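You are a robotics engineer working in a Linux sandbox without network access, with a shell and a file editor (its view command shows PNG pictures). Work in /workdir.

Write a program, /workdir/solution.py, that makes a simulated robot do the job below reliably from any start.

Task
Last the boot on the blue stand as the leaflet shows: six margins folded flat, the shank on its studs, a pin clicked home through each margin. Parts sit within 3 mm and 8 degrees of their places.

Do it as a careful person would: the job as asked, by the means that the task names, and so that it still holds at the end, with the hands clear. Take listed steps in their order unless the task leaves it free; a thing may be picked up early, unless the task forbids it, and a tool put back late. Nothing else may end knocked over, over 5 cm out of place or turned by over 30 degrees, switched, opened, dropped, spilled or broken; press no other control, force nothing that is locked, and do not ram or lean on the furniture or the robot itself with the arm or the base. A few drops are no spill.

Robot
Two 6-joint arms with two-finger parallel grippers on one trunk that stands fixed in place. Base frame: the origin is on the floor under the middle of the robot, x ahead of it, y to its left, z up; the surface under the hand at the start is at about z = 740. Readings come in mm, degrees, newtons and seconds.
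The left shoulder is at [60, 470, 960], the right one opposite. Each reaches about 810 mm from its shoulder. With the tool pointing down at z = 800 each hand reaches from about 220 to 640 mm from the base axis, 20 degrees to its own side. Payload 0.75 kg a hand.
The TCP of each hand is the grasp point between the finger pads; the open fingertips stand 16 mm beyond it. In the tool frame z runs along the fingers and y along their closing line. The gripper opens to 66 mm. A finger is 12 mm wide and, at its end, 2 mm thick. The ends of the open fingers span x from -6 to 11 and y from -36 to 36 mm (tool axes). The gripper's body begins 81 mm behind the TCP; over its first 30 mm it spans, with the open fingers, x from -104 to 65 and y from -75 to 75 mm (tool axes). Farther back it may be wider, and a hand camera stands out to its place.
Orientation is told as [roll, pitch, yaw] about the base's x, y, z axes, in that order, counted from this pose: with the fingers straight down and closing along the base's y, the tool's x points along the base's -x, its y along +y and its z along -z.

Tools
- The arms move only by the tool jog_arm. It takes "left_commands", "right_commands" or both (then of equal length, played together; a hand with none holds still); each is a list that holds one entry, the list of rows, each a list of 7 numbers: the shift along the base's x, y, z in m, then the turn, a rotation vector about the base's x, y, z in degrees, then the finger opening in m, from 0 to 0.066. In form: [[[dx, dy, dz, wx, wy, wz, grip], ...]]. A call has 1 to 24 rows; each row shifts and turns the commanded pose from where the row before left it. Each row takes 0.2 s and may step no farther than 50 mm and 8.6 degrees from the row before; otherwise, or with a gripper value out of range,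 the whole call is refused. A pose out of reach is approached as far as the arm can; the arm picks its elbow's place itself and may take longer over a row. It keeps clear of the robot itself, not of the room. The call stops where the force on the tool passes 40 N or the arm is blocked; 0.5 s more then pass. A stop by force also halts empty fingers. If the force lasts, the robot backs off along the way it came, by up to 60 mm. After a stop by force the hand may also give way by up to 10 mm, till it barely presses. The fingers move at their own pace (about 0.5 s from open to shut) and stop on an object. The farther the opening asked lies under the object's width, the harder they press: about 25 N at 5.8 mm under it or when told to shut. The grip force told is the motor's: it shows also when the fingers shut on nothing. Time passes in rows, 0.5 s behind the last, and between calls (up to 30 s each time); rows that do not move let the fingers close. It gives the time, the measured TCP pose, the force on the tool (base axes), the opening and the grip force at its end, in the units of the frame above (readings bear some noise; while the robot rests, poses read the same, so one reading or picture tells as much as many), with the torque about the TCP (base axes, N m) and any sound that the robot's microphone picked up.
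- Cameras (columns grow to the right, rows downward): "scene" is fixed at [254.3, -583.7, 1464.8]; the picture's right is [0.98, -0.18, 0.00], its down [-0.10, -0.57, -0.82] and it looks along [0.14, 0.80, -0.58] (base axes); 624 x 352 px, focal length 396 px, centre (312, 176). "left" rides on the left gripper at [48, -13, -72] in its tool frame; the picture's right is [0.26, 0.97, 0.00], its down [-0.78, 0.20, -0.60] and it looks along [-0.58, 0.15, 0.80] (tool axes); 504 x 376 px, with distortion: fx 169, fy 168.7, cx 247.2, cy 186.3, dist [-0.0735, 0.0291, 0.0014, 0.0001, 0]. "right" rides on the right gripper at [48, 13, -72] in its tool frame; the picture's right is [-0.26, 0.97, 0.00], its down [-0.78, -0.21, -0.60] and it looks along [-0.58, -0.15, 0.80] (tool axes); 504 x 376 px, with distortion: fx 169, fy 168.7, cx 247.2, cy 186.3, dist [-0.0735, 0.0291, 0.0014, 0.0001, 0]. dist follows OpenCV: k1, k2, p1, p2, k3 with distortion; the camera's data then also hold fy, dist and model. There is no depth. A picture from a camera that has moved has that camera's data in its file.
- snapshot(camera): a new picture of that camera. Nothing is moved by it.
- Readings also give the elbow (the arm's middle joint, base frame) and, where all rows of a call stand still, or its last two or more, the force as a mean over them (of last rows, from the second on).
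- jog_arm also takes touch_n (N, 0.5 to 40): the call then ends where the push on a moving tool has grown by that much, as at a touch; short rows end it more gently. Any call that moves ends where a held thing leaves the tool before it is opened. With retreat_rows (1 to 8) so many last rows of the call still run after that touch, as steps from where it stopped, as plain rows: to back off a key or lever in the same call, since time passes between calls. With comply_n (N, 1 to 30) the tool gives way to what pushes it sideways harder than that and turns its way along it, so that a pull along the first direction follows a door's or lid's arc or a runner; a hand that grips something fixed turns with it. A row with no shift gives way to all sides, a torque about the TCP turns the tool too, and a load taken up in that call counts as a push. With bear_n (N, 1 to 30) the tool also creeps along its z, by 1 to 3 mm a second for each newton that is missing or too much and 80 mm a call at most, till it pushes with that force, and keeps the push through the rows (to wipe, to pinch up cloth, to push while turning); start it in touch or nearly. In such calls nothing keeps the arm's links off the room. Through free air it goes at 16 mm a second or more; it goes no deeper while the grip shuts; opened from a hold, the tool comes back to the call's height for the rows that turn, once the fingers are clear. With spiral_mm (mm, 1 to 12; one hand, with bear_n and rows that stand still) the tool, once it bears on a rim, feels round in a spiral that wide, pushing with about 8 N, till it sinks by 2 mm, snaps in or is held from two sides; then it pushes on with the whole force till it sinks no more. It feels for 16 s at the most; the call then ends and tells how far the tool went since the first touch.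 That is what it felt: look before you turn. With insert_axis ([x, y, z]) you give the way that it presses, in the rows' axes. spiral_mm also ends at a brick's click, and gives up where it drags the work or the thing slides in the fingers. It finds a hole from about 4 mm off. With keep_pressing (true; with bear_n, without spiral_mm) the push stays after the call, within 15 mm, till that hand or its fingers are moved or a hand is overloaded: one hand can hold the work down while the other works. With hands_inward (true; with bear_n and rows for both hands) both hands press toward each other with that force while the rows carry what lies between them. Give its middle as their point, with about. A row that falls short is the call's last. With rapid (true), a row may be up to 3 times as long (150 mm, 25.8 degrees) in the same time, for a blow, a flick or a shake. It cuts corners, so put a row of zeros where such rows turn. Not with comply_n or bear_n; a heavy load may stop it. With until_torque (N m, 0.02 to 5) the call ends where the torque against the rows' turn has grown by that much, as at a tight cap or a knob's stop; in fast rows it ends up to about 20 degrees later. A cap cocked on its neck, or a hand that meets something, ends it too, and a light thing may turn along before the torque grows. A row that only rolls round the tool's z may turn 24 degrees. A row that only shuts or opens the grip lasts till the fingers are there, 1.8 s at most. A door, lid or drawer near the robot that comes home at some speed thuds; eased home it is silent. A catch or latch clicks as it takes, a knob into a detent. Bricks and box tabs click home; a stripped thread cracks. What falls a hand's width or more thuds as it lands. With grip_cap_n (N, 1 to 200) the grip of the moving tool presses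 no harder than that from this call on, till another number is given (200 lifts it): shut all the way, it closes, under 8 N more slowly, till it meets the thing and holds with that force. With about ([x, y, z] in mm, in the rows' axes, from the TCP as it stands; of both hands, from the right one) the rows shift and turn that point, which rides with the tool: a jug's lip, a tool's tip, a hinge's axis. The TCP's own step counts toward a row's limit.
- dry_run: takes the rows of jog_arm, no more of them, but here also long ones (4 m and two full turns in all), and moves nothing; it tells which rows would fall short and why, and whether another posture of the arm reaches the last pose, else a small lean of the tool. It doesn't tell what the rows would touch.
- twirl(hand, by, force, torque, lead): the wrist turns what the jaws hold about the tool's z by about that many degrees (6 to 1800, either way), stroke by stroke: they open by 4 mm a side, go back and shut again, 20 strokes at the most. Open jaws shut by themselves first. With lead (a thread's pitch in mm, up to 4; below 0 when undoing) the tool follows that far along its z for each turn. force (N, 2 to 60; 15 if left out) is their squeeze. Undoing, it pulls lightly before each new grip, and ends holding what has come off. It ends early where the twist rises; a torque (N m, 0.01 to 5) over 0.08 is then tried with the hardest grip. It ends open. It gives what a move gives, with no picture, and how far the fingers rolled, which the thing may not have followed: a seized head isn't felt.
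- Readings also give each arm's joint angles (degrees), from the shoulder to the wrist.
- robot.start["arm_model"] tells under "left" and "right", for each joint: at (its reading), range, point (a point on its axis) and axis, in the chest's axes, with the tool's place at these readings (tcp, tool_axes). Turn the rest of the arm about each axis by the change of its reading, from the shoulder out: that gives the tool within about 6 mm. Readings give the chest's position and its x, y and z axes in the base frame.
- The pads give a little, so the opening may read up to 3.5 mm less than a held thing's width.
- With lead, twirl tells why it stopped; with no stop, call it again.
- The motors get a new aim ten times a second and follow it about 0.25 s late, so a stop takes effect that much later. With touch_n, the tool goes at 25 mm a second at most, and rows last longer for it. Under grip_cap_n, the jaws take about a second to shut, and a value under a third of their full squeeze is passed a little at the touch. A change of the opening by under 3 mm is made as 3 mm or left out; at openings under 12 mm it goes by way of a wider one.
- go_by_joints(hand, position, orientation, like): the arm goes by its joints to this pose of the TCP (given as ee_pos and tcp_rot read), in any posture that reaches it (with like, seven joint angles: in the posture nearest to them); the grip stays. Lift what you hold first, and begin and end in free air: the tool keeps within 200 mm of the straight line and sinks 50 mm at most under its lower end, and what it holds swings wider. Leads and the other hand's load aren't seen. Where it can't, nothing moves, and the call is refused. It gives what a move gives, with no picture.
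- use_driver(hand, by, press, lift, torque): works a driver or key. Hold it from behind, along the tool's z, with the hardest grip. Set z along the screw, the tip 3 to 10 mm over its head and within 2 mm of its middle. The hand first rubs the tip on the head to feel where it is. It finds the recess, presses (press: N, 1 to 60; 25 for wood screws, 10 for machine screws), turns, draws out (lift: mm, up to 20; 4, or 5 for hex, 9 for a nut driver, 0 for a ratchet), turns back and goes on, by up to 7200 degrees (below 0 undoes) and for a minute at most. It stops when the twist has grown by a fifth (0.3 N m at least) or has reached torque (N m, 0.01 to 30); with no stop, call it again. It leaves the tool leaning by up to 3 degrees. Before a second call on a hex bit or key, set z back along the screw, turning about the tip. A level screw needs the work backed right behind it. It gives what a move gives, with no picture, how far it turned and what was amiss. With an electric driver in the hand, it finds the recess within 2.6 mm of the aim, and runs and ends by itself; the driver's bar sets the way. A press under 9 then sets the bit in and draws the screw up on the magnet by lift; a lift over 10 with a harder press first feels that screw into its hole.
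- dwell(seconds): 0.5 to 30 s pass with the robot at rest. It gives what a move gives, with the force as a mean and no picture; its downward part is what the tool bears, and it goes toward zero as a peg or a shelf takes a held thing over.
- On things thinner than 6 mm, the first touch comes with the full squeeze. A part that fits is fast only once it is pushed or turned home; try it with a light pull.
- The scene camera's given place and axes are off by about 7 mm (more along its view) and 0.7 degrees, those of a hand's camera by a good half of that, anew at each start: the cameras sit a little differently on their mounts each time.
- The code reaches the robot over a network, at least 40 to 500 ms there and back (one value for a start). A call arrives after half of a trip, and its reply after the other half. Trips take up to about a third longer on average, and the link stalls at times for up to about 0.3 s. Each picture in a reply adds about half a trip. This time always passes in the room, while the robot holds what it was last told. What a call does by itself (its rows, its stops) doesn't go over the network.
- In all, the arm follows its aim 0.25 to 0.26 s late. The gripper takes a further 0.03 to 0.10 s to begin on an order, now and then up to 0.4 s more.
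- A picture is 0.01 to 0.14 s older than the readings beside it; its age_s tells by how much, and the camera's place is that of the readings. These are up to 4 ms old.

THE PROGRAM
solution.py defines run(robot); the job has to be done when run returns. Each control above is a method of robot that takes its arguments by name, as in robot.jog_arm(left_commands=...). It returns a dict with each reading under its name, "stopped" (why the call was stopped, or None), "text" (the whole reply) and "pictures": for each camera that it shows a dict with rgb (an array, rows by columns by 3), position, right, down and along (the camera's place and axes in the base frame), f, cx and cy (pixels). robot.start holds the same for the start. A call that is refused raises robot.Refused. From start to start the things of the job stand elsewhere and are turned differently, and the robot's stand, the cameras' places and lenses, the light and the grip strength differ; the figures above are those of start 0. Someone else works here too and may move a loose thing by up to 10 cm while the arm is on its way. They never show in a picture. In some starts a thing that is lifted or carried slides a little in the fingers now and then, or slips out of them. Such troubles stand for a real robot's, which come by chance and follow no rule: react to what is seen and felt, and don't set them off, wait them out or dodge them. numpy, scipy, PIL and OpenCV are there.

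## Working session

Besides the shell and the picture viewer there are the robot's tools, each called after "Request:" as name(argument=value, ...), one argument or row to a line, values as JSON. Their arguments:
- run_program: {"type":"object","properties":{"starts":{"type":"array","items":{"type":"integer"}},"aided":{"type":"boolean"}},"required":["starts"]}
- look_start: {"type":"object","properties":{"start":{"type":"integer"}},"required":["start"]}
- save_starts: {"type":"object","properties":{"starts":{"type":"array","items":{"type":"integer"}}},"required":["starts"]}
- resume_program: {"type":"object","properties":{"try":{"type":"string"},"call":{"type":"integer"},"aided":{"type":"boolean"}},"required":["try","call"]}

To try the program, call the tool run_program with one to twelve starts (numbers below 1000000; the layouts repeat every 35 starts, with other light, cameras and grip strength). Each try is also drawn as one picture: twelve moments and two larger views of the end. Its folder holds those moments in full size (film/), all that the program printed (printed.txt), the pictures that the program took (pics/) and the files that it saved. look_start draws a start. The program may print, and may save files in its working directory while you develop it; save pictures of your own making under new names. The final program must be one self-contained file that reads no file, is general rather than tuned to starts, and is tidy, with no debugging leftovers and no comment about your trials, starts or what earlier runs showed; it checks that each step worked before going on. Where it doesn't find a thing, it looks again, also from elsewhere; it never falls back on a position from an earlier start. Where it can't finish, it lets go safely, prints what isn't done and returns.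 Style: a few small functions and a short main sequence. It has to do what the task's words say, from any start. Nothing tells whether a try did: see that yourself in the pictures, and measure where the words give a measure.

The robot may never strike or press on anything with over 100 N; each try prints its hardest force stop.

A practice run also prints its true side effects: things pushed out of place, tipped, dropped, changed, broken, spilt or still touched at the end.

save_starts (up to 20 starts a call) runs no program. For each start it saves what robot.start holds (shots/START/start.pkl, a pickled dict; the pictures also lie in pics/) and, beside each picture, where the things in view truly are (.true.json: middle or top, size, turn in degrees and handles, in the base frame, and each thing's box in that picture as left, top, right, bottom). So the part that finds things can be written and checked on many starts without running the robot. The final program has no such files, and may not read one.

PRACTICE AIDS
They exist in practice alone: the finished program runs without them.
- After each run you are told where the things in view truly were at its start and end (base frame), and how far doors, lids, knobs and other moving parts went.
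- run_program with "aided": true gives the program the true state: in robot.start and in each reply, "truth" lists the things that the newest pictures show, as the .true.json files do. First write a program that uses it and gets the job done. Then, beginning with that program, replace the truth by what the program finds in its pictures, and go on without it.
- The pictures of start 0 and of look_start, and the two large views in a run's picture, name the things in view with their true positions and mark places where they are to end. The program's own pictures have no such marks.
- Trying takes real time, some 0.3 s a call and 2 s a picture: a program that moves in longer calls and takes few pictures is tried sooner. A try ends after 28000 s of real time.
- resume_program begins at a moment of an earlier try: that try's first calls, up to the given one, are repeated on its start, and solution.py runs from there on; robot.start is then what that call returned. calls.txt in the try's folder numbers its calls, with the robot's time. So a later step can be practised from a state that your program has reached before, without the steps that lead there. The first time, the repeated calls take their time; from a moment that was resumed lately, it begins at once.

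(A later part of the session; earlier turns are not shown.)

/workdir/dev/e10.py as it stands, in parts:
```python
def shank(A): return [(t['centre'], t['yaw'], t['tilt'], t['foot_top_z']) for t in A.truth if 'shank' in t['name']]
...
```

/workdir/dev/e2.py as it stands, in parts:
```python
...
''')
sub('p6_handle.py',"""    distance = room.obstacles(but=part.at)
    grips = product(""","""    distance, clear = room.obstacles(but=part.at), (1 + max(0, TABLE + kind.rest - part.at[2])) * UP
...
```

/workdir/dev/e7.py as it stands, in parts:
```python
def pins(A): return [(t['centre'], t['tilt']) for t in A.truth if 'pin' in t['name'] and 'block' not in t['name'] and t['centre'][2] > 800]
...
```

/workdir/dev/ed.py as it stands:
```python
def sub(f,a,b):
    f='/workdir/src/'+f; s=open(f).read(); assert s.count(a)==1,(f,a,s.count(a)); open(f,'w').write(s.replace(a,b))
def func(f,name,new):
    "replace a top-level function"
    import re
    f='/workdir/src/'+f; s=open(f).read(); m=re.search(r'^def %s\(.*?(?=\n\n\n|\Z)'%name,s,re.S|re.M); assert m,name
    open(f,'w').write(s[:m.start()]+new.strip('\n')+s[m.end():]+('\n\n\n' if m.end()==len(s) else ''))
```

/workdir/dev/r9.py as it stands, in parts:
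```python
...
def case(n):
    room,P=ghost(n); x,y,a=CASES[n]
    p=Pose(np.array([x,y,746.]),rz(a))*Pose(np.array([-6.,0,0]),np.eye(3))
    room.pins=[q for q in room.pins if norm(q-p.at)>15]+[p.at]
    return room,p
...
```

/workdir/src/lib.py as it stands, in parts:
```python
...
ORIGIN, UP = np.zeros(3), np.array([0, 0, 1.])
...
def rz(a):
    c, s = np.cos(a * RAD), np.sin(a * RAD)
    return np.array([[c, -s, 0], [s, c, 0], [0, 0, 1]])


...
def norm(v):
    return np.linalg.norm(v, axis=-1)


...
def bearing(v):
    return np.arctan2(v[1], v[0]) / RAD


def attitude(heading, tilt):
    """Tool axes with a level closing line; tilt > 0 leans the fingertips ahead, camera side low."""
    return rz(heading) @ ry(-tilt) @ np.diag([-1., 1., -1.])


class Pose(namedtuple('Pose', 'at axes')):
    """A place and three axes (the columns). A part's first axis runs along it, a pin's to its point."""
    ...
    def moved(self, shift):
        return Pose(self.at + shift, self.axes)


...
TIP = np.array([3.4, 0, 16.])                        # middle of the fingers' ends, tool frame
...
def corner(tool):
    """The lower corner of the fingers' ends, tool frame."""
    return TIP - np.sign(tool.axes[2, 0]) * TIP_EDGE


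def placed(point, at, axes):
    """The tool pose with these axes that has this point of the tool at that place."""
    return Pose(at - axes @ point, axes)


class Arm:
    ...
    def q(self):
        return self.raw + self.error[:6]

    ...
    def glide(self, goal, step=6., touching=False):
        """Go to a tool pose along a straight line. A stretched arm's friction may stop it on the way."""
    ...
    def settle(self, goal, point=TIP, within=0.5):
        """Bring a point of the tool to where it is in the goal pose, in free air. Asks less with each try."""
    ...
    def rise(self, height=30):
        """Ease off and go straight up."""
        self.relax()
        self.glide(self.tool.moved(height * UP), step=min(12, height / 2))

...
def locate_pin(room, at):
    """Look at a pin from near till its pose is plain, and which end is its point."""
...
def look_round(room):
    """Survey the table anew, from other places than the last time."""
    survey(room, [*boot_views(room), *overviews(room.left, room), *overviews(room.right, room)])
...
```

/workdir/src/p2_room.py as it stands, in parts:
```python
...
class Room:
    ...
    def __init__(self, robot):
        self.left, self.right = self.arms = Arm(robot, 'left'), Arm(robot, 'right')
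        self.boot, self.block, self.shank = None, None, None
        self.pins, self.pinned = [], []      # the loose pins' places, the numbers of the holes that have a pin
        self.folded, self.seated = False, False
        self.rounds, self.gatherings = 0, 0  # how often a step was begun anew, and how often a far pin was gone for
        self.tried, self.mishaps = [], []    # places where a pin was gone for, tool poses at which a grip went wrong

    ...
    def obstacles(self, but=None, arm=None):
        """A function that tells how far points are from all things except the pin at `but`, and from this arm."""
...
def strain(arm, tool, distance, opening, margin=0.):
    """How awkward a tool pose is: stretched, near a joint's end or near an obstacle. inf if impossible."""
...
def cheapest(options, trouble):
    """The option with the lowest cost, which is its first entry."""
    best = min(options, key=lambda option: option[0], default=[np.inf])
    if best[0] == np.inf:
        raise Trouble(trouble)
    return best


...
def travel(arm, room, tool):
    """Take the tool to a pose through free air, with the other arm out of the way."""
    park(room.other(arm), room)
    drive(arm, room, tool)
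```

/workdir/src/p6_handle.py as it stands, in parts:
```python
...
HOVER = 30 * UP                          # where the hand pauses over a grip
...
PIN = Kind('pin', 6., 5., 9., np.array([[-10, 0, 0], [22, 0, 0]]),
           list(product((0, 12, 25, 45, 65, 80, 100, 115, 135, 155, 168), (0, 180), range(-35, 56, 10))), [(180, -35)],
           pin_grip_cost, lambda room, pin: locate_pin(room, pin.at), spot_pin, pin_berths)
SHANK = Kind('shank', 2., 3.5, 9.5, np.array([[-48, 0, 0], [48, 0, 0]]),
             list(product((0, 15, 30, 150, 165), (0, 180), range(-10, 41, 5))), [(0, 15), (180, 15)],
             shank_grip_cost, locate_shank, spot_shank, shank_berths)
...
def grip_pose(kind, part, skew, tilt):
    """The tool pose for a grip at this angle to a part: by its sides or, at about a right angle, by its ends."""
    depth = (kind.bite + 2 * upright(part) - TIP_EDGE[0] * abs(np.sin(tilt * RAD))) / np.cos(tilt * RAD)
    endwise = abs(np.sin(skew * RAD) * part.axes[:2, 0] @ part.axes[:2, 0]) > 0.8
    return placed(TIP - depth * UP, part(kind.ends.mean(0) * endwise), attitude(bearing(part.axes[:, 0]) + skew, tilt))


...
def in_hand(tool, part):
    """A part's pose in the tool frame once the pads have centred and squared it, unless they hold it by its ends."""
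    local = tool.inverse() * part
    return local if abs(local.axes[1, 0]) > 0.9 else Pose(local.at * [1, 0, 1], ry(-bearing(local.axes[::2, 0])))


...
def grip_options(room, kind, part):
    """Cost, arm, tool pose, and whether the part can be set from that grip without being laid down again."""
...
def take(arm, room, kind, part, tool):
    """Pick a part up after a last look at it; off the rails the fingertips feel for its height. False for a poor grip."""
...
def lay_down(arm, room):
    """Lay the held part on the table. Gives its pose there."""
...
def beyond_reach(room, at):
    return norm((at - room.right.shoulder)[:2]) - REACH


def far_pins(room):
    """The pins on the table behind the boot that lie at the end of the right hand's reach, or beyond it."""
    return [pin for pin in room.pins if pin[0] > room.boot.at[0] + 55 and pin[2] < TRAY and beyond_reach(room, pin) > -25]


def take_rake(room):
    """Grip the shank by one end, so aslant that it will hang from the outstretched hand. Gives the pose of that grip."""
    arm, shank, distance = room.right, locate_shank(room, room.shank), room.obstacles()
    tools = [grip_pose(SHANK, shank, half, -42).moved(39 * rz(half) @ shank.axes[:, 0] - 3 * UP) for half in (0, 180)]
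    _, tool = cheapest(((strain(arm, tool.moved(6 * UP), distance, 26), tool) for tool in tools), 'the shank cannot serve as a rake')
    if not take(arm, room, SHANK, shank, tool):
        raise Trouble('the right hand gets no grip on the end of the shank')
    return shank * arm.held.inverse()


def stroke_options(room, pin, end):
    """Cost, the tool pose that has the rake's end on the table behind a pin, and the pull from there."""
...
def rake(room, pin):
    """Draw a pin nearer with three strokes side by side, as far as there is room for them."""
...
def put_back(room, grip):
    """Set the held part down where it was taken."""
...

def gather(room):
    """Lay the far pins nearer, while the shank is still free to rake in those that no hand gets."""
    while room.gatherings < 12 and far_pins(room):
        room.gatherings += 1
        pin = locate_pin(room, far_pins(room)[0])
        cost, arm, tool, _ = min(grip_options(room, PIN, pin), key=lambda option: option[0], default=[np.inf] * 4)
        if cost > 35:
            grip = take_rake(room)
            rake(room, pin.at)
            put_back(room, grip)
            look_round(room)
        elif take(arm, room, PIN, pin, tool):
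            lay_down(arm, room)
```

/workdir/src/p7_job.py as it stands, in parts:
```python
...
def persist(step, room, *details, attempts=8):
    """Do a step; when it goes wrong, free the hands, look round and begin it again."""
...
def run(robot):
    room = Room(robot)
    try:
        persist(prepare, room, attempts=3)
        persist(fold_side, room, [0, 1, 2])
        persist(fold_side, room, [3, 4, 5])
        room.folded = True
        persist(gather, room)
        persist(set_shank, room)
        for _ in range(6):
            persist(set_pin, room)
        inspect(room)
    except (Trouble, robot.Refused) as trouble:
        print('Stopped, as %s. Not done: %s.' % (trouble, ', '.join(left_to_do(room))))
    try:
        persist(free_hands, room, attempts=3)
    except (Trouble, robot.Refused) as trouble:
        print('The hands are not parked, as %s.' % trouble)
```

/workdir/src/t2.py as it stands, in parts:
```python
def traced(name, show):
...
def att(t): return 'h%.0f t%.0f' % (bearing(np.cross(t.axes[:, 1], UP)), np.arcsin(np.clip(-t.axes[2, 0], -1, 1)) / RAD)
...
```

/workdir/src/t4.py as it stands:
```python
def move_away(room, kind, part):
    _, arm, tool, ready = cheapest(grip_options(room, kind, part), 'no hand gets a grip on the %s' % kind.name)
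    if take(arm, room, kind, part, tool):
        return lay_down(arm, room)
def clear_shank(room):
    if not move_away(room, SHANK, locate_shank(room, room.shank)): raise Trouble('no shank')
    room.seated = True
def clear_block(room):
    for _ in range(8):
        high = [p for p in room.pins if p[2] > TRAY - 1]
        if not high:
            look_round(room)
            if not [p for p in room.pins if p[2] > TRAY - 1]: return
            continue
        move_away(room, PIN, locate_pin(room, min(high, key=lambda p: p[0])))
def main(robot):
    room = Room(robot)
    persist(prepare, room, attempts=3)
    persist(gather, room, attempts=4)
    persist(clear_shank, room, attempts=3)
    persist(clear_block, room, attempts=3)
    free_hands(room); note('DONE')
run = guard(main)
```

```bash
cd /workdir && rm -rf src_v6 && cp -r src src_v6 && cd dev && python - <<'E'
from ed import *
sub('p6_handle.py','''def take_rake(room):''','''def draw_block(room):
    """Draw the block 3 cm nearer by the wall of its tray, so that there is room within reach behind it."""
    arm, distance, across = room.right, room.obstacles(), bearing(-room.block.axes[:, 0])
    tools = [(x, aside, placed(TIP, room.block([x, -36, -8]), attitude(across + aside, tilt)))
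             for x, aside, tilt in product(range(-15, 16, 5), range(-60, 1, 10), range(15, 46, 5))]
    _, tool = cheapest(((strain(arm, tool, distance, 0) + (x / 5) ** 2 + (aside / 20) ** 2, tool) for x, aside, tool in tools),
                       'the right hand does not reach the block')
    arm.opening, room.drawn = 0., True
    travel(arm, room, tool.moved(HOVER))
    arm.glide(tool.moved(10 * UP))
    arm.settle(tool.moved(10 * UP))
    arm.glide(tool, step=3, touching=True)
    arm.glide(tool.moved(-37 * room.block.axes[:, 1]), step=3, touching=True)
    arm.glide(tool.moved(-29 * room.block.axes[:, 1]), step=3, touching=True)
    arm.rise()


def take_rake(room):''')
func('p6_handle.py','gather','''
def gather(room):
    """Lay the far pins nearer, while the shank is still free to rake in those that no hand gets."""
    while room.gatherings < 12 and far_pins(room):
        room.gatherings += 1
        pin = locate_pin(room, far_pins(room)[0])
        cost, arm, tool, _ = min(grip_options(room, PIN, pin), key=lambda option: option[0], default=[np.inf] * 4)
        if cost < 30:
            if take(arm, room, PIN, pin, tool):
                lay_down(arm, room)
            continue
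        if room.block and not room.drawn and beyond_reach(room, room.block([0, 30, 0])) > -35:
            draw_block(room)
        else:
            grip = take_rake(room)
            rake(room, pin.at)
            put_back(room, grip)
        look_round(room)
''')
sub('p2_room.py','self.folded, self.seated = False, False','self.folded, self.seated, self.drawn = False, False, False')
sub('p7_job.py','persist(gather, room)','persist(gather, room, attempts=13)')
E
cat >> ../src/t2.py <<'E'
traced('draw_block', lambda r, room: '%s tip %s' % (att(room.right.tool), room.right.tool(TIP).round(1)))
E
cd .. && ./mk.sh src/t2.py src/t4.py && cd dev && cat > r22.py <<'E'
from r9 import *
for n in (17,19):
    room,p=case(n)
    arm, distance, across = room.right, room.obstacles(), bearing(-room.block.axes[:, 0])
    tools = [(x, aside, placed(TIP, room.block([x, -36, -8]), attitude(across + aside, tilt)))
             for x, aside, tilt in product(range(-15, 16, 5), range(-60, 1, 10), range(15, 46, 5))]
    O=sorted(((strain(arm, tool, distance, 0) + (x / 5) ** 2 + (aside / 20) ** 2, x,tool) for x, aside, tool in tools),key=lambda o:o[0])
    print(n,[(round(c,1),x,att(t),round(t(corner(t))[2],1)) for c,x,t in O[:4]])
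    sh=-30*room.block.axes[:,1]; room.block=room.shank=room.block.moved(sh); room.pins=[q+sh*(q[2]>750) for q in room.pins]
    tools = [grip_pose(SHANK, room.shank, half, -42).moved(39 * rz(half) @ room.shank.axes[:, 0] - 3 * UP) for half in (0, 180)]
    c,tool=cheapest(((strain(arm, tool.moved(6 * UP), room.obstacles(), 26), tool) for tool in tools),'x'); held=in_hand(tool,room.shank); print('  rake grip',c)
    end=max(held(SHANK.ends),key=lambda p:p[2])
    others=room.pins[:-1]
    for xy in [p.at[:2],(624,62),(603,47),(590,30),(580,15),(570,0),(565,10),(560,20)]:
        at=np.r_[xy,746.]; room.pins=others+[at]
        O=sorted(stroke_options(room,at,end),key=lambda o:o[0])
        G=[min(grip_options(room,PIN,Pose(at,rz(a))),key=lambda o:o[0],default=[np.inf])[0] for a in (0,45,90,135,180)]
        print('  ',at[:2].round(),np.round(G),[('%.0f'%c,att(t_),'behind %.0f'%norm((t_(end)-at)[:2]),(t_(end)+pull).round()[:2]) for c,t_,pull in O[:1]])
E
python r22.py
```

```text
17 [(np.float64(0.3), 0, 'h80 t45', np.float64(750.5)), (np.float64(0.4), 0, 'h80 t40', np.float64(750.9)), (np.float64(0.7), 0, 'h90 t45', np.float64(750.5)), (np.float64(0.9), 0, 'h80 t35', np.float64(751.2))]
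  rake grip 0.053164133441748807
   [589.  61.] [inf inf inf inf inf] [('7', 'h65 t68', 'behind 24', array([568., -17.]))]
   [624.  62.] [inf inf inf inf inf] [('17', 'h60 t68', 'behind 18', array([586., -41.]))]
   [603.  47.] [inf inf inf inf inf] [('8', 'h65 t68', 'behind 24', array([573., -16.]))]
   [590.  30.] [27. 25. 35. 36. 27.] [('4', 'h65 t64', 'behind 24', array([569., -15.]))]
   [580.  15.] [20. 17. 18. 27. 20.] [('2', 'h65 t64', 'behind 24', array([563., -21.]))]
   [570.   0.] [21. 14. 13. 31. 21.] [('2', 'h70 t64', 'behind 24', array([563., -39.]))]
   [565.  10.] [24. 18. 19. 31. 24.] [('3', 'h80 t64', 'behind 24', array([565., -30.]))]
   [560.  20.] [17. 17. 33. 25. 17.] [('9', 'h80 t64', 'behind 24', array([576., -69.]))]
19 [(np.float64(1.0), 0, 'h77 t45', np.float64(750.5)), (np.float64(1.2), 0, 'h87 t45', np.float64(750.5)), (np.float64(1.4), 0, 'h77 t40', np.float64(750.9)), (np.float64(1.8), 0, 'h87 t40', np.float64(750.9))]
  rake grip 1.995186715902141
   [645.  67.] [inf inf inf inf inf] [('31', 'h55 t72', 'behind 14', array([582., -23.]))]
   [624.  62.] [inf inf inf inf inf] [('17', 'h60 t68', 'behind 18', array([586., -41.]))]
   [603.  47.] [inf inf inf inf inf] [('8', 'h65 t68', 'behind 24', array([573., -16.]))]
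   [590.  30.] [28. 25. 35. 36. 28.] [('4', 'h65 t64', 'behind 24', array([574., -28.]))]
   [580.  15.] [20. 17. 17. 33. 20.] [('3', 'h70 t64', 'behind 24', array([573., -24.]))]
   [570.   0.] [15. 14. 14. 30. 15.] [('4', 'h75 t64', 'behind 24', array([573., -40.]))]
   [565.  10.] [27. 14. 14. 40. 30.] [('9', 'h80 t64', 'behind 24', array([584., -98.]))]
   [560.  20.] [35. 22. 23. 35. 35.] [('14', 'h80 t64', 'behind 24', array([598., -83.]))]
```

Request:
run_program(
  starts=[367,402,437,472,507,229,264,299,334,369,212,158],
  aided=true,
)

```text
start 367: the program ran to its end; ended at 996 s after 446 calls; force stops 0; side effects: none; picture: runs/036_start367/film.png
truly, at the start (base frame, mm): steel shank middle [543.0, -20.0, 762.0], turned -90.0 degrees; red lasting pin middle [356.0, 180.0, 746.0], turned -88.0 degrees; red lasting pin middle [583.0, 60.0, 746.0], turned -174.0 degrees; red lasting pin middle [496.0, -178.0, 746.0], turned -78.0 degrees; red lasting pin middle [509.0, -60.0, 752.0], turned 171.0 degrees; red lasting pin middle [492.0, 10.0, 764.0], turned 173.0 degrees; red lasting pin middle [467.0, -123.0, 746.0], turned 179.0 degrees; near ball margin middle [474.0, 171.0, 926.0], turned to 77.9 degrees (shut 0.0, open 80.0); near waist margin middle [480.0, 224.0, 926.0], turned to 75.9 degrees (shut 0.0, open 80.0); near heel margin middle [484.0, 277.0, 926.0], turned to 77.1 degrees (shut 0.0, open 80.0); far ball margin middle [550.0, 171.0, 926.0], turned to 76.6 degrees (shut 0.0, open 80.0); far waist margin middle [546.0, 224.0, 926.0], turned to 74.1 degrees (shut 0.0, open 80.0); far heel margin middle [542.0, 277.0, 926.0], turned to 74.5 degrees (shut 0.0, open 80.0); pin block middle [498.0, -20.0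, 750.0], turned -90.0 degrees; orange heel lift middle [510.0, -270.0, 744.0], turned -88.0 degrees; brown heel lift middle [419.0, -360.0, 744.0], turned -100.0 degrees
truly, at the end (base frame, mm): steel shank middle [364.0, 131.0, 742.0], turned -140.0 degrees; red lasting pin middle [496.0, -178.0, 746.0], turned -78.0 degrees; red lasting pin middle [537.0, -114.0, 746.0], turned -91.0 degrees; red lasting pin middle [365.0, -134.0, 746.0], turned -169.0 degrees; red lasting pin middle [467.0, -123.0, 746.0], turned 179.0 degrees; press bar middle [388.0, -545.0, 746.0], turned -90.0 degrees; near waist margin middle [480.0, 224.0, 926.0], turned to 75.9 degrees (shut 0.0, open 80.0); brown heel lift middle [419.0, -360.0, 744.0], turned -100.0 degrees; far waist margin middle [546.0, 224.0, 926.0], turned to 74.1 degrees (shut 0.0, open 80.0); orange heel lift middle [419.0, -730.0, 744.0], turned -83.0 degrees; orange heel lift middle [510.0, -270.0, 744.0], turned -88.0 degrees; far ball margin middle [550.0, 171.0, 926.0], turned to 76.6 degrees (shut 0.0, open 80.0); cream heel lift middle [600.0, -361.0, 744.0], turned -100.0 degrees
truly, parts that move: near ball margin turns from 0 (shut) to 80 (open) degrees: 77.9 at the start, 77.9 to 77.9 on the way, 77.9 at the end; near waist margin turns from 0 (shut) to 80 (open) degrees: 75.9 at the start, 75.9 to 75.9 on the way, 75.9 at the end; near heel margin turns from 0 (shut) to 80 (open) degrees: 77.1 at the start, 77.1 to 77.1 on the way, 77.1 at the end; far ball margin turns from 0 (shut) to 80 (open) degrees: 76.6 at the start, 76.6 to 76.6 on the way, 76.6 at the end; far waist margin turns from 0 (shut) to 80 (open) degrees: 74.1 at the start, 74.1 to 74.1 on the way, 74.1 at the end; far heel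 margin turns from 0 (shut) to 80 (open) degrees: 74.5 at the start, 74.5 to 74.5 on the way, 74.5 at the end
ch right [746.2, 746.1]
[405 902s] take right h95 t25 w10.6 held [ 3.9 -0.  11.8] a155 TRUE [490.0, -61.0, 752.0] y5.0 t90
[405 902s] cheapest cost 200.9 (there is no free spot on the table)
[410 914s]   touch right [742.5, 742.4]
[413 919s] lay_down right h-1 t25 [ 526.7 -113.5  746. ] y-0 e0
[441 983s] survey v100 shank [511.  -19.2 762. ] y-93 e0 block [514.5 -17.7 762. ] y-91 e0 pins [[530.0, -114.0, 746.0], [493.0, -173.0, 746.0], [471.0, -123.0, 746.0], [398.0, 97.0, 747.0], [362.0, -128.0, 747.0], [353.0, 186.0, 746.0]]
[446 996s] DONE
[446 996s] END real 754 s, cpu 37 s, 101 pictures

start 402: the program ran to its end; ended at 869 s after 437 calls; force stops 0; side effects: none; picture: runs/036_start402/film.png
truly, at the start (base frame, mm): steel shank middle [543.0, -20.0, 762.0], turned -90.0 degrees; red lasting pin middle [356.0, 180.0, 746.0], turned -88.0 degrees; red lasting pin middle [583.0, 60.0, 746.0], turned -174.0 degrees; red lasting pin middle [496.0, -178.0, 746.0], turned -78.0 degrees; red lasting pin middle [509.0, -59.0, 752.0], turned 171.0 degrees; red lasting pin middle [492.0, 10.0, 764.0], turned 173.0 degrees; red lasting pin middle [467.0, -123.0, 746.0], turned 179.0 degrees; near ball margin middle [474.0, 171.0, 926.0], turned to 77.9 degrees (shut 0.0, open 80.0); near waist margin middle [480.0, 224.0, 926.0], turned to 75.9 degrees (shut 0.0, open 80.0); near heel margin middle [484.0, 277.0, 926.0], turned to 77.1 degrees (shut 0.0, open 80.0); far ball margin middle [550.0, 171.0, 926.0], turned to 76.6 degrees (shut 0.0, open 80.0); far waist margin middle [546.0, 224.0, 926.0], turned to 74.1 degrees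 (shut 0.0, open 80.0); far heel margin middle [542.0, 277.0, 926.0], turned to 74.5 degrees (shut 0.0, open 80.0); pin block middle [498.0, -20.0, 750.0], turned -90.0 degrees; orange heel lift middle [510.0, -270.0, 744.0], turned -88.0 degrees; brown heel lift middle [419.0, -360.0, 744.0], turned -100.0 degrees
truly, at the end (base frame, mm): red lasting pin middle [395.0, 89.0, 746.0], turned 10.0 degrees; red lasting pin middle [496.0, -178.0, 746.0], turned -78.0 degrees; red lasting pin middle [489.0, -63.0, 752.0], turned -172.0 degrees; red lasting pin middle [462.0, -5.0, 772.0], turned 159.0 degrees; red lasting pin middle [467.0, -123.0, 746.0], turned 179.0 degrees; pin block middle [473.0, -35.0, 750.0], turned -83.0 degrees; near ball margin middle [474.0, 171.0, 926.0], turned to 77.9 degrees (shut 0.0, open 80.0); far ball margin middle [550.0, 171.0, 926.0], turned to 76.6 degrees (shut 0.0, open 80.0); near waist margin middle [480.0, 224.0, 926.0], turned to 75.9 degrees (shut 0.0, open 80.0); far waist margin middle [546.0, 224.0, 926.0], turned to 74.1 degrees (shut 0.0, open 80.0); orange heel lift middle [510.0, -270.0, 744.0], turned -88.0 degrees; near heel margin middle [484.0, 277.0, 926.0], turned to 77.1 degrees (shut 0.0, open 80.0); lasting leaflet middle [762.0, 36.0, 873.0], turned -96.0 degrees; black top piece middle [598.0, -270.0, 744.0], turned -98.0 degrees; far heel margin middle [542.0, 277.0, 926.0], turned to 74.5 degrees (shut 0.0, open 80.0); brown heel lift middle [419.0, -360.0, 744.0], turned -100.0 degrees
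truly, parts that move: near ball margin turns from 0 (shut) to 80 (open) degrees: 77.9 at the start, 77.9 to 77.9 on the way, 77.9 at the end; near waist margin turns from 0 (shut) to 80 (open) degrees: 75.9 at the start, 75.9 to 75.9 on the way, 75.9 at the end; near heel margin turns from 0 (shut) to 80 (open) degrees: 77.1 at the start, 77.1 to 77.1 on the way, 77.1 at the end; far ball margin turns from 0 (shut) to 80 (open) degrees: 76.6 at the start, 76.6 to 76.6 on the way, 76.6 at the end; far waist margin turns from 0 (shut) to 80 (open) degrees: 74.1 at the start, 74.1 to 74.1 on the way, 74.1 at the end; far heel margin turns from 0 (shut) to 80 (open) degrees: 74.5 at the start, 74.5 to 74.5 on the way, 74.5 at the end
le "solution.py", line 1707, in move_away
    if take(arm, room, kind, part, tool):
       ~~~~^^^^^^^^^^^^^^^^^^^^^^^^^^^^^
  File "solution.py", line 1639, in g
    try: r = f(*a, **k)
             ~^^^^^^^^^
  File "solution.py", line 1166, in take
    seen = kind.spot(arm.snap(), part, rz(bearing(part.axes[:, 0])))
  File "solution.py", line 1639, in g
    try: r = f(*a, **k)
             ~^^^^^^^^^
  File "solution.py", line 868, in spot_pin
    raise Trouble('the pin is not where it was')
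<run_path>.Trouble: the pin is not where it was

[437 869s] END real 655 s, cpu 39 s, 103 pictures

start 437: the program ran to its end; ended at 1113 s after 491 calls; force stops 0; side effects: none; picture: runs/036_start437/film.png
truly, at the start (base frame, mm): steel shank middle [543.0, -20.0, 762.0], turned -90.0 degrees; red lasting pin middle [356.0, 180.0, 746.0], turned -88.0 degrees; red lasting pin middle [583.0, 60.0, 746.0], turned -174.0 degrees; red lasting pin middle [496.0, -178.0, 746.0], turned -78.0 degrees; red lasting pin middle [509.0, -60.0, 752.0], turned 171.0 degrees; red lasting pin middle [492.0, 10.0, 764.0], turned 173.0 degrees; red lasting pin middle [467.0, -123.0, 746.0], turned 179.0 degrees; near ball margin middle [474.0, 171.0, 926.0], turned to 77.9 degrees (shut 0.0, open 80.0); near waist margin middle [480.0, 224.0, 926.0], turned to 75.9 degrees (shut 0.0, open 80.0); near heel margin middle [484.0, 277.0, 926.0], turned to 77.1 degrees (shut 0.0, open 80.0); far ball margin middle [550.0, 171.0, 926.0], turned to 76.6 degrees (shut 0.0, open 80.0); far waist margin middle [546.0, 224.0, 926.0], turned to 74.1 degrees (shut 0.0, open 80.0); far heel margin middle [542.0, 277.0, 926.0], turned to 74.5 degrees (shut 0.0, open 80.0); pin block middle [498.0, -20.0, 750.0], turned -90.0 degrees
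truly, at the end (base frame, mm): steel shank middle [363.0, 129.0, 742.0], turned -141.0 degrees; red lasting pin middle [356.0, 180.0, 746.0], turned -88.0 degrees; red lasting pin middle [585.0, -165.0, 746.0], turned 24.0 degrees; red lasting pin middle [403.0, -145.0, 746.0], turned 124.0 degrees; red lasting pin middle [373.0, -122.0, 746.0], turned -131.0 degrees; red lasting pin middle [467.0, -123.0, 746.0], turned 179.0 degrees; near heel margin middle [484.0, 277.0, 926.0], turned to 77.1 degrees (shut 0.0, open 80.0); press bar middle [388.0, -545.0, 746.0], turned -90.0 degrees; near waist margin middle [480.0, 224.0, 926.0], turned to 75.9 degrees (shut 0.0, open 80.0); brown heel lift middle [419.0, -360.0, 744.0], turned -100.0 degrees; far heel margin middle [542.0, 277.0, 926.0], turned to 74.5 degrees (shut 0.0, open 80.0); near ball margin middle [474.0, 171.0, 926.0], turned to 77.9 degrees (shut 0.0, open 80.0); far waist margin middle [546.0, 224.0, 926.0], turned to 74.1 degrees (shut 0.0, open 80.0); orange flannel middle [454.0, 609.0, 759.0], its own corners [[369.0, 605.0, 741.0], [462.0, 541.0, 742.0], [558.0, 608.0, 742.0], [392.0, 697.0, 745.0]], 30% lying open; far ball margin middle [550.0, 171.0, 926.0], turned to 76.6 degrees (shut 0.0, open 80.0); orange heel lift middle [419.0, -730.0, 744.0], turned -83.0 degrees
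truly, parts that move: near ball margin turns from 0 (shut) to 80 (open) degrees: 77.9 at the start, 77.9 to 77.9 on the way, 77.9 at the end; near waist margin turns from 0 (shut) to 80 (open) degrees: 75.9 at the start, 75.9 to 75.9 on the way, 75.9 at the end; near heel margin turns from 0 (shut) to 80 (open) degrees: 77.1 at the start, 77.1 to 77.1 on the way, 77.1 at the end; far ball margin turns from 0 (shut) to 80 (open) degrees: 76.6 at the start, 76.6 to 76.6 on the way, 76.6 at the end; far waist margin turns from 0 (shut) to 80 (open) degrees: 74.1 at the start, 74.1 to 74.1 on the way, 74.1 at the end; far heel margin turns from 0 (shut) to 80 (open) degrees: 74.5 at the start, 74.5 to 74.5 on the way, 74.5 at the end
50.6, 750.4]
[451 1023s] take right h17 t15 w21.0 held [ 5.3 -4.5 10.2] a163 TRUE [483.0, -45.0, 752.0] y-176.0 t90
[451 1023s] cheapest cost 201.3 (there is no free spot on the table)
[455 1032s]   touch right [744.7, 744.6]
[458 1036s] lay_down right h-41 t17 [ 396.2 -150.2  746. ] y39 e0
[486 1100s] survey v105 shank [509.9 -17.9 762. ] y-87 e0 block [513.1 -15.4 762. ] y-87 e0 pins [[582.0, -158.0, 745.0], [472.0, -121.0, 745.0], [396.0, -147.0, 746.0], [368.0, -117.0, 746.0], [399.0, 98.0, 747.0], [354.0, 188.0, 746.0]]
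[491 1113s] DONE
[491 1113s] END real 808 s, cpu 39 s, 106 pictures

start 472: the program ran to its end; ended at 1210 s after 600 calls; force stops 0; side effects: none; picture: runs/036_start472/film.png
truly, at the start (base frame, mm): steel shank middle [543.0, -20.0, 762.0], turned -90.0 degrees; red lasting pin middle [356.0, 180.0, 746.0], turned -88.0 degrees; red lasting pin middle [583.0, 60.0, 746.0], turned -174.0 degrees; red lasting pin middle [496.0, -178.0, 746.0], turned -78.0 degrees; red lasting pin middle [509.0, -60.0, 752.0], turned 171.0 degrees; red lasting pin middle [492.0, 10.0, 764.0], turned 173.0 degrees; red lasting pin middle [467.0, -123.0, 746.0], turned 179.0 degrees; near ball margin middle [474.0, 171.0, 926.0], turned to 77.9 degrees (shut 0.0, open 80.0); near waist margin middle [480.0, 224.0, 926.0], turned to 75.9 degrees (shut 0.0, open 80.0); near heel margin middle [484.0, 277.0, 926.0], turned to 77.1 degrees (shut 0.0, open 80.0); far ball margin middle [550.0, 171.0, 926.0], turned to 76.6 degrees (shut 0.0, open 80.0); far waist margin middle [546.0, 224.0, 926.0], turned to 74.1 degrees (shut 0.0, open 80.0); far heel margin middle [542.0, 277.0, 926.0], turned to 74.5 degrees (shut 0.0, open 80.0); pin block middle [498.0, -20.0, 750.0], turned -90.0 degrees; orange heel lift middle [510.0, -270.0, 744.0], turned -88.0 degrees
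truly, at the end (base frame, mm): steel shank middle [388.0, 152.0, 742.0], turned -122.0 degrees; red lasting pin middle [356.0, 180.0, 746.0], turned -88.0 degrees; red lasting pin middle [395.0, 90.0, 746.0], turned 10.0 degrees; red lasting pin middle [496.0, -178.0, 746.0], turned -78.0 degrees; red lasting pin middle [474.0, -74.0, 746.0], turned -6.0 degrees; red lasting pin middle [399.0, 169.0, 751.0], turned -30.0 degrees; red lasting pin middle [467.0, -123.0, 746.0], turned 179.0 degrees; near heel margin middle [484.0, 277.0, 926.0], turned to 77.1 degrees (shut 0.0, open 80.0); press bar middle [388.0, -545.0, 746.0], turned -90.0 degrees; near waist margin middle [480.0, 224.0, 926.0], turned to 75.9 degrees (shut 0.0, open 80.0); brown heel lift middle [419.0, -360.0, 744.0], turned -100.0 degrees; far heel margin middle [542.0, 277.0, 926.0], turned to 74.5 degrees (shut 0.0, open 80.0); near ball margin middle [474.0, 171.0, 926.0], turned to 77.9 degrees (shut 0.0, open 80.0); far waist margin middle [546.0, 224.0, 926.0], turned to 74.1 degrees (shut 0.0, open 80.0); orange flannel middle [454.0, 609.0, 759.0], its own corners [[369.0, 605.0, 741.0], [462.0, 541.0, 742.0], [558.0, 608.0, 742.0], [392.0, 697.0, 745.0]], 30% lying open; orange heel lift middle [419.0, -730.0, 744.0], turned -83.0 degrees
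truly, parts that move: near ball margin turns from 0 (shut) to 80 (open) degrees: 77.9 at the start, 77.9 to 77.9 on the way, 77.9 at the end; near waist margin turns from 0 (shut) to 80 (open) degrees: 75.9 at the start, 75.9 to 75.9 on the way, 75.9 at the end; near heel margin turns from 0 (shut) to 80 (open) degrees: 77.1 at the start, 77.1 to 77.1 on the way, 77.1 at the end; far ball margin turns from 0 (shut) to 80 (open) degrees: 76.6 at the start, 76.6 to 76.6 on the way, 76.6 at the end; far waist margin turns from 0 (shut) to 80 (open) degrees: 74.1 at the start, 74.1 to 74.1 on the way, 74.1 at the end; far heel margin turns from 0 (shut) to 80 (open) degrees: 74.5 at the start, 74.5 to 74.5 on the way, 74.5 at the end
52 1121s] spot_pin v138 by [-0.  -0.2  0. ] 
[557 1128s]   touch left [741.5, 740.2, 740.1]
[560 1132s] take left h59 t15 w11.8 held [ 4.1  0.  11.1] a165 TRUE [401.0, 167.0, 751.0] y-31.0 t90
[564 1137s]   touch left [742.0, 741.7]
[567 1141s] lay_down left h60 t15 [392.5 166.9 746. ] y60 e0
[595 1198s] survey v151 shank [507.3 -19.3 762. ] y-93 e0 block [492.8 -17.5 762. ] y-94 e0 pins [[472.0, -78.0, 747.0], [495.0, -172.0, 746.0], [473.0, -122.0, 745.0], [394.0, 165.0, 751.0], [392.0, 97.0, 746.0], [353.0, 187.0, 746.0]]
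[600 1210s] DONE
[600 1210s] END real 887 s, cpu 49 s, 152 pictures

start 507: the program ran to its end; ended at 820 s after 417 calls; force stops 0; side effects: none; picture: runs/036_start507/film.png
truly, at the start (base frame, mm): steel shank middle [543.0, -20.0, 762.0], turned -90.0 degrees; red lasting pin middle [356.0, 180.0, 746.0], turned -88.0 degrees; red lasting pin middle [583.0, 60.0, 746.0], turned -174.0 degrees; red lasting pin middle [496.0, -178.0, 746.0], turned -78.0 degrees; red lasting pin middle [509.0, -60.0, 752.0], turned 171.0 degrees; red lasting pin middle [492.0, 10.0, 764.0], turned 173.0 degrees; red lasting pin middle [467.0, -123.0, 746.0], turned 179.0 degrees; near ball margin middle [474.0, 171.0, 926.0], turned to 77.9 degrees (shut 0.0, open 80.0); near waist margin middle [480.0, 224.0, 926.0], turned to 75.9 degrees (shut 0.0, open 80.0); near heel margin middle [484.0, 277.0, 926.0], turned to 77.1 degrees (shut 0.0, open 80.0); far ball margin middle [550.0, 171.0, 926.0], turned to 76.6 degrees (shut 0.0, open 80.0); far waist margin middle [546.0, 224.0, 926.0], turned to 74.1 degrees (shut 0.0, open 80.0); far heel margin middle [542.0, 277.0, 926.0], turned to 74.5 degrees (shut 0.0, open 80.0); pin block middle [498.0, -20.0, 750.0], turned -90.0 degrees; orange heel lift middle [510.0, -270.0, 744.0], turned -88.0 degrees
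truly, at the end (base frame, mm): steel shank middle [365.0, 131.0, 742.0], turned -139.0 degrees; red lasting pin middle [363.0, 114.0, 746.0], turned 97.0 degrees; red lasting pin middle [496.0, -178.0, 746.0], turned -78.0 degrees; red lasting pin middle [453.0, -74.0, 746.0], turned 146.0 degrees; red lasting pin middle [380.0, -126.0, 746.0], turned -130.0 degrees; red lasting pin middle [467.0, -123.0, 746.0], turned 179.0 degrees; near heel margin middle [484.0, 277.0, 926.0], turned to 77.1 degrees (shut 0.0, open 80.0); press bar middle [388.0, -545.0, 746.0], turned -90.0 degrees; near waist margin middle [480.0, 224.0, 926.0], turned to 75.9 degrees (shut 0.0, open 80.0); brown heel lift middle [419.0, -360.0, 744.0], turned -100.0 degrees; far heel margin middle [542.0, 277.0, 926.0], turned to 74.5 degrees (shut 0.0, open 80.0); near ball margin middle [474.0, 171.0, 926.0], turned to 77.9 degrees (shut 0.0, open 80.0); far waist margin middle [546.0, 224.0, 926.0], turned to 74.1 degrees (shut 0.0, open 80.0); orange heel lift middle [419.0, -730.0, 744.0], turned -83.0 degrees; far ball margin middle [550.0, 171.0, 926.0], turned to 76.6 degrees (shut 0.0, open 80.0); orange heel lift middle [510.0, -270.0, 744.0], turned -88.0 degrees
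truly, parts that move: near ball margin turns from 0 (shut) to 80 (open) degrees: 77.9 at the start, 77.9 to 77.9 on the way, 77.9 at the end; near waist margin turns from 0 (shut) to 80 (open) degrees: 75.9 at the start, 75.9 to 75.9 on the way, 75.9 at the end; near heel margin turns from 0 (shut) to 80 (open) degrees: 77.1 at the start, 77.1 to 77.1 on the way, 77.1 at the end; far ball margin turns from 0 (shut) to 80 (open) degrees: 76.6 at the start, 76.6 to 76.6 on the way, 76.6 at the end; far waist margin turns from 0 (shut) to 80 (open) degrees: 74.1 at the start, 74.1 to 74.1 on the way, 74.1 at the end; far heel margin turns from 0 (shut) to 80 (open) degrees: 74.5 at the start, 74.5 to 74.5 on the way, 74.5 at the end
in to see
clear_block, attempt 1: a pin is not plain to see
[383 750s] survey v84 shank [508.6 -21.  762. ] y-93 e0 block [499.2 -20.5 762. ] y-92 e0 pins [[493.0, -173.0, 746.0], [471.0, -124.0, 745.0], [447.0, -79.0, 747.0], [373.0, -122.0, 746.0], [353.0, 186.0, 746.0], [365.0, 115.0, 746.0]]
[412 808s] survey v97 shank [508.6 -21.  762. ] y-93 e0 block [499.2 -20.5 762. ] y-92 e0 pins [[493.0, -173.0, 746.0], [472.0, -124.0, 745.0], [373.0, -122.0, 746.0], [447.0, -78.0, 747.0], [352.0, 186.0, 745.0], [365.0, 115.0, 746.0]]
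[417 820s] DONE
[417 820s] END real 654 s, cpu 36 s, 98 pictures

start 229: the program ran to its end; ended at 934 s after 443 calls; force stops 0; side effects: none; picture: runs/036_start229/film.png
truly, at the start (base frame, mm): steel shank middle [547.0, -5.0, 762.0], turned -83.0 degrees; red lasting pin middle [384.0, -32.0, 746.0], turned 30.0 degrees; red lasting pin middle [455.0, -128.0, 746.0], turned -17.0 degrees; red lasting pin middle [644.0, 73.0, 746.0], turned 100.0 degrees; red lasting pin middle [364.0, 5.0, 746.0], turned -5.0 degrees; red lasting pin middle [510.0, 22.0, 752.0], turned 15.0 degrees; red lasting pin middle [350.0, 205.0, 746.0], turned -112.0 degrees; near waist margin middle [480.0, 224.0, 926.0], turned to 75.9 degrees (shut 0.0, open 80.0); near ball margin middle [474.0, 171.0, 926.0], turned to 77.9 degrees (shut 0.0, open 80.0); near heel margin middle [484.0, 277.0, 926.0], turned to 77.1 degrees (shut 0.0, open 80.0); far waist margin middle [546.0, 224.0, 926.0], turned to 74.1 degrees (shut 0.0, open 80.0); far heel margin middle [542.0, 277.0, 926.0], turned to 74.5 degrees (shut 0.0, open 80.0); far ball margin middle [550.0, 171.0, 926.0], turned to 76.6 degrees (shut 0.0, open 80.0); pin block middle [502.0, -10.0, 750.0], turned -83.0 degrees
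truly, at the end (base frame, mm): steel shank middle [365.0, 128.0, 742.0], turned -121.0 degrees; red lasting pin middle [383.0, -31.0, 746.0], turned 120.0 degrees; red lasting pin middle [455.0, -128.0, 746.0], turned -17.0 degrees; red lasting pin middle [403.0, 95.0, 746.0], turned 111.0 degrees; red lasting pin middle [364.0, 5.0, 746.0], turned -5.0 degrees; red lasting pin middle [402.0, 166.0, 746.0], turned -1.0 degrees; red lasting pin middle [350.0, 205.0, 746.0], turned -112.0 degrees; near heel margin middle [484.0, 277.0, 926.0], turned to 77.1 degrees (shut 0.0, open 80.0); press bar middle [388.0, -545.0, 746.0], turned -90.0 degrees; near waist margin middle [480.0, 224.0, 926.0], turned to 75.9 degrees (shut 0.0, open 80.0); far heel margin middle [542.0, 277.0, 926.0], turned to 74.5 degrees (shut 0.0, open 80.0); brown heel lift middle [419.0, -360.0, 744.0], turned -100.0 degrees; near ball margin middle [474.0, 171.0, 926.0], turned to 77.9 degrees (shut 0.0, open 80.0); far waist margin middle [546.0, 224.0, 926.0], turned to 74.1 degrees (shut 0.0, open 80.0); orange flannel middle [454.0, 609.0, 759.0], its own corners [[369.0, 605.0, 741.0], [462.0, 541.0, 742.0], [558.0, 608.0, 742.0], [392.0, 697.0, 745.0]], 30% lying open; far ball margin middle [550.0, 171.0, 926.0], turned to 76.6 degrees (shut 0.0, open 80.0)
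truly, parts that move: near waist margin turns from 0 (shut) to 80 (open) degrees: 75.9 at the start, 75.9 to 75.9 on the way, 75.9 at the end; near ball margin turns from 0 (shut) to 80 (open) degrees: 77.9 at the start, 77.9 to 77.9 on the way, 77.9 at the end; near heel margin turns from 0 (shut) to 80 (open) degrees: 77.1 at the start, 77.1 to 77.1 on the way, 77.1 at the end; far waist margin turns from 0 (shut) to 80 (open) degrees: 74.1 at the start, 74.1 to 74.1 on the way, 74.1 at the end; far heel margin turns from 0 (shut) to 80 (open) degrees: 74.5 at the start, 74.5 to 74.5 on the way, 74.5 at the end; far ball margin turns from 0 (shut) to 80 (open) degrees: 76.6 at the start, 76.6 to 76.6 on the way, 76.6 at the end
t_pin v91 by [-0.  -0.3  0. ] 
[395 842s]   touch left [749.9, 749.8]
[398 846s] take left h-177 t-25 w30.4 held [ 1.5  6.9 10.1] a23 TRUE [482.0, 18.0, 752.0] y-1.0 t90
[406 860s]   touch left [753.5, 751.3, 750.6, 748.6, 747.8, 746.1]
[409 864s] lay_down left h-179 t-24 [397.9 160.9 746. ] y81 e0
[438 922s] survey v104 shank [516.8  -3.9 762. ] y-81 e0 block [514.   -6.3 762. ] y-83 e0 pins [[395.0, 95.0, 747.0], [448.0, -125.0, 746.0], [355.0, 7.0, 747.0], [375.0, -33.0, 747.0], [398.0, 163.0, 746.0], [348.0, 212.0, 747.0]]
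[443 933s] DONE
[443 933s] END real 706 s, cpu 42 s, 105 pictures

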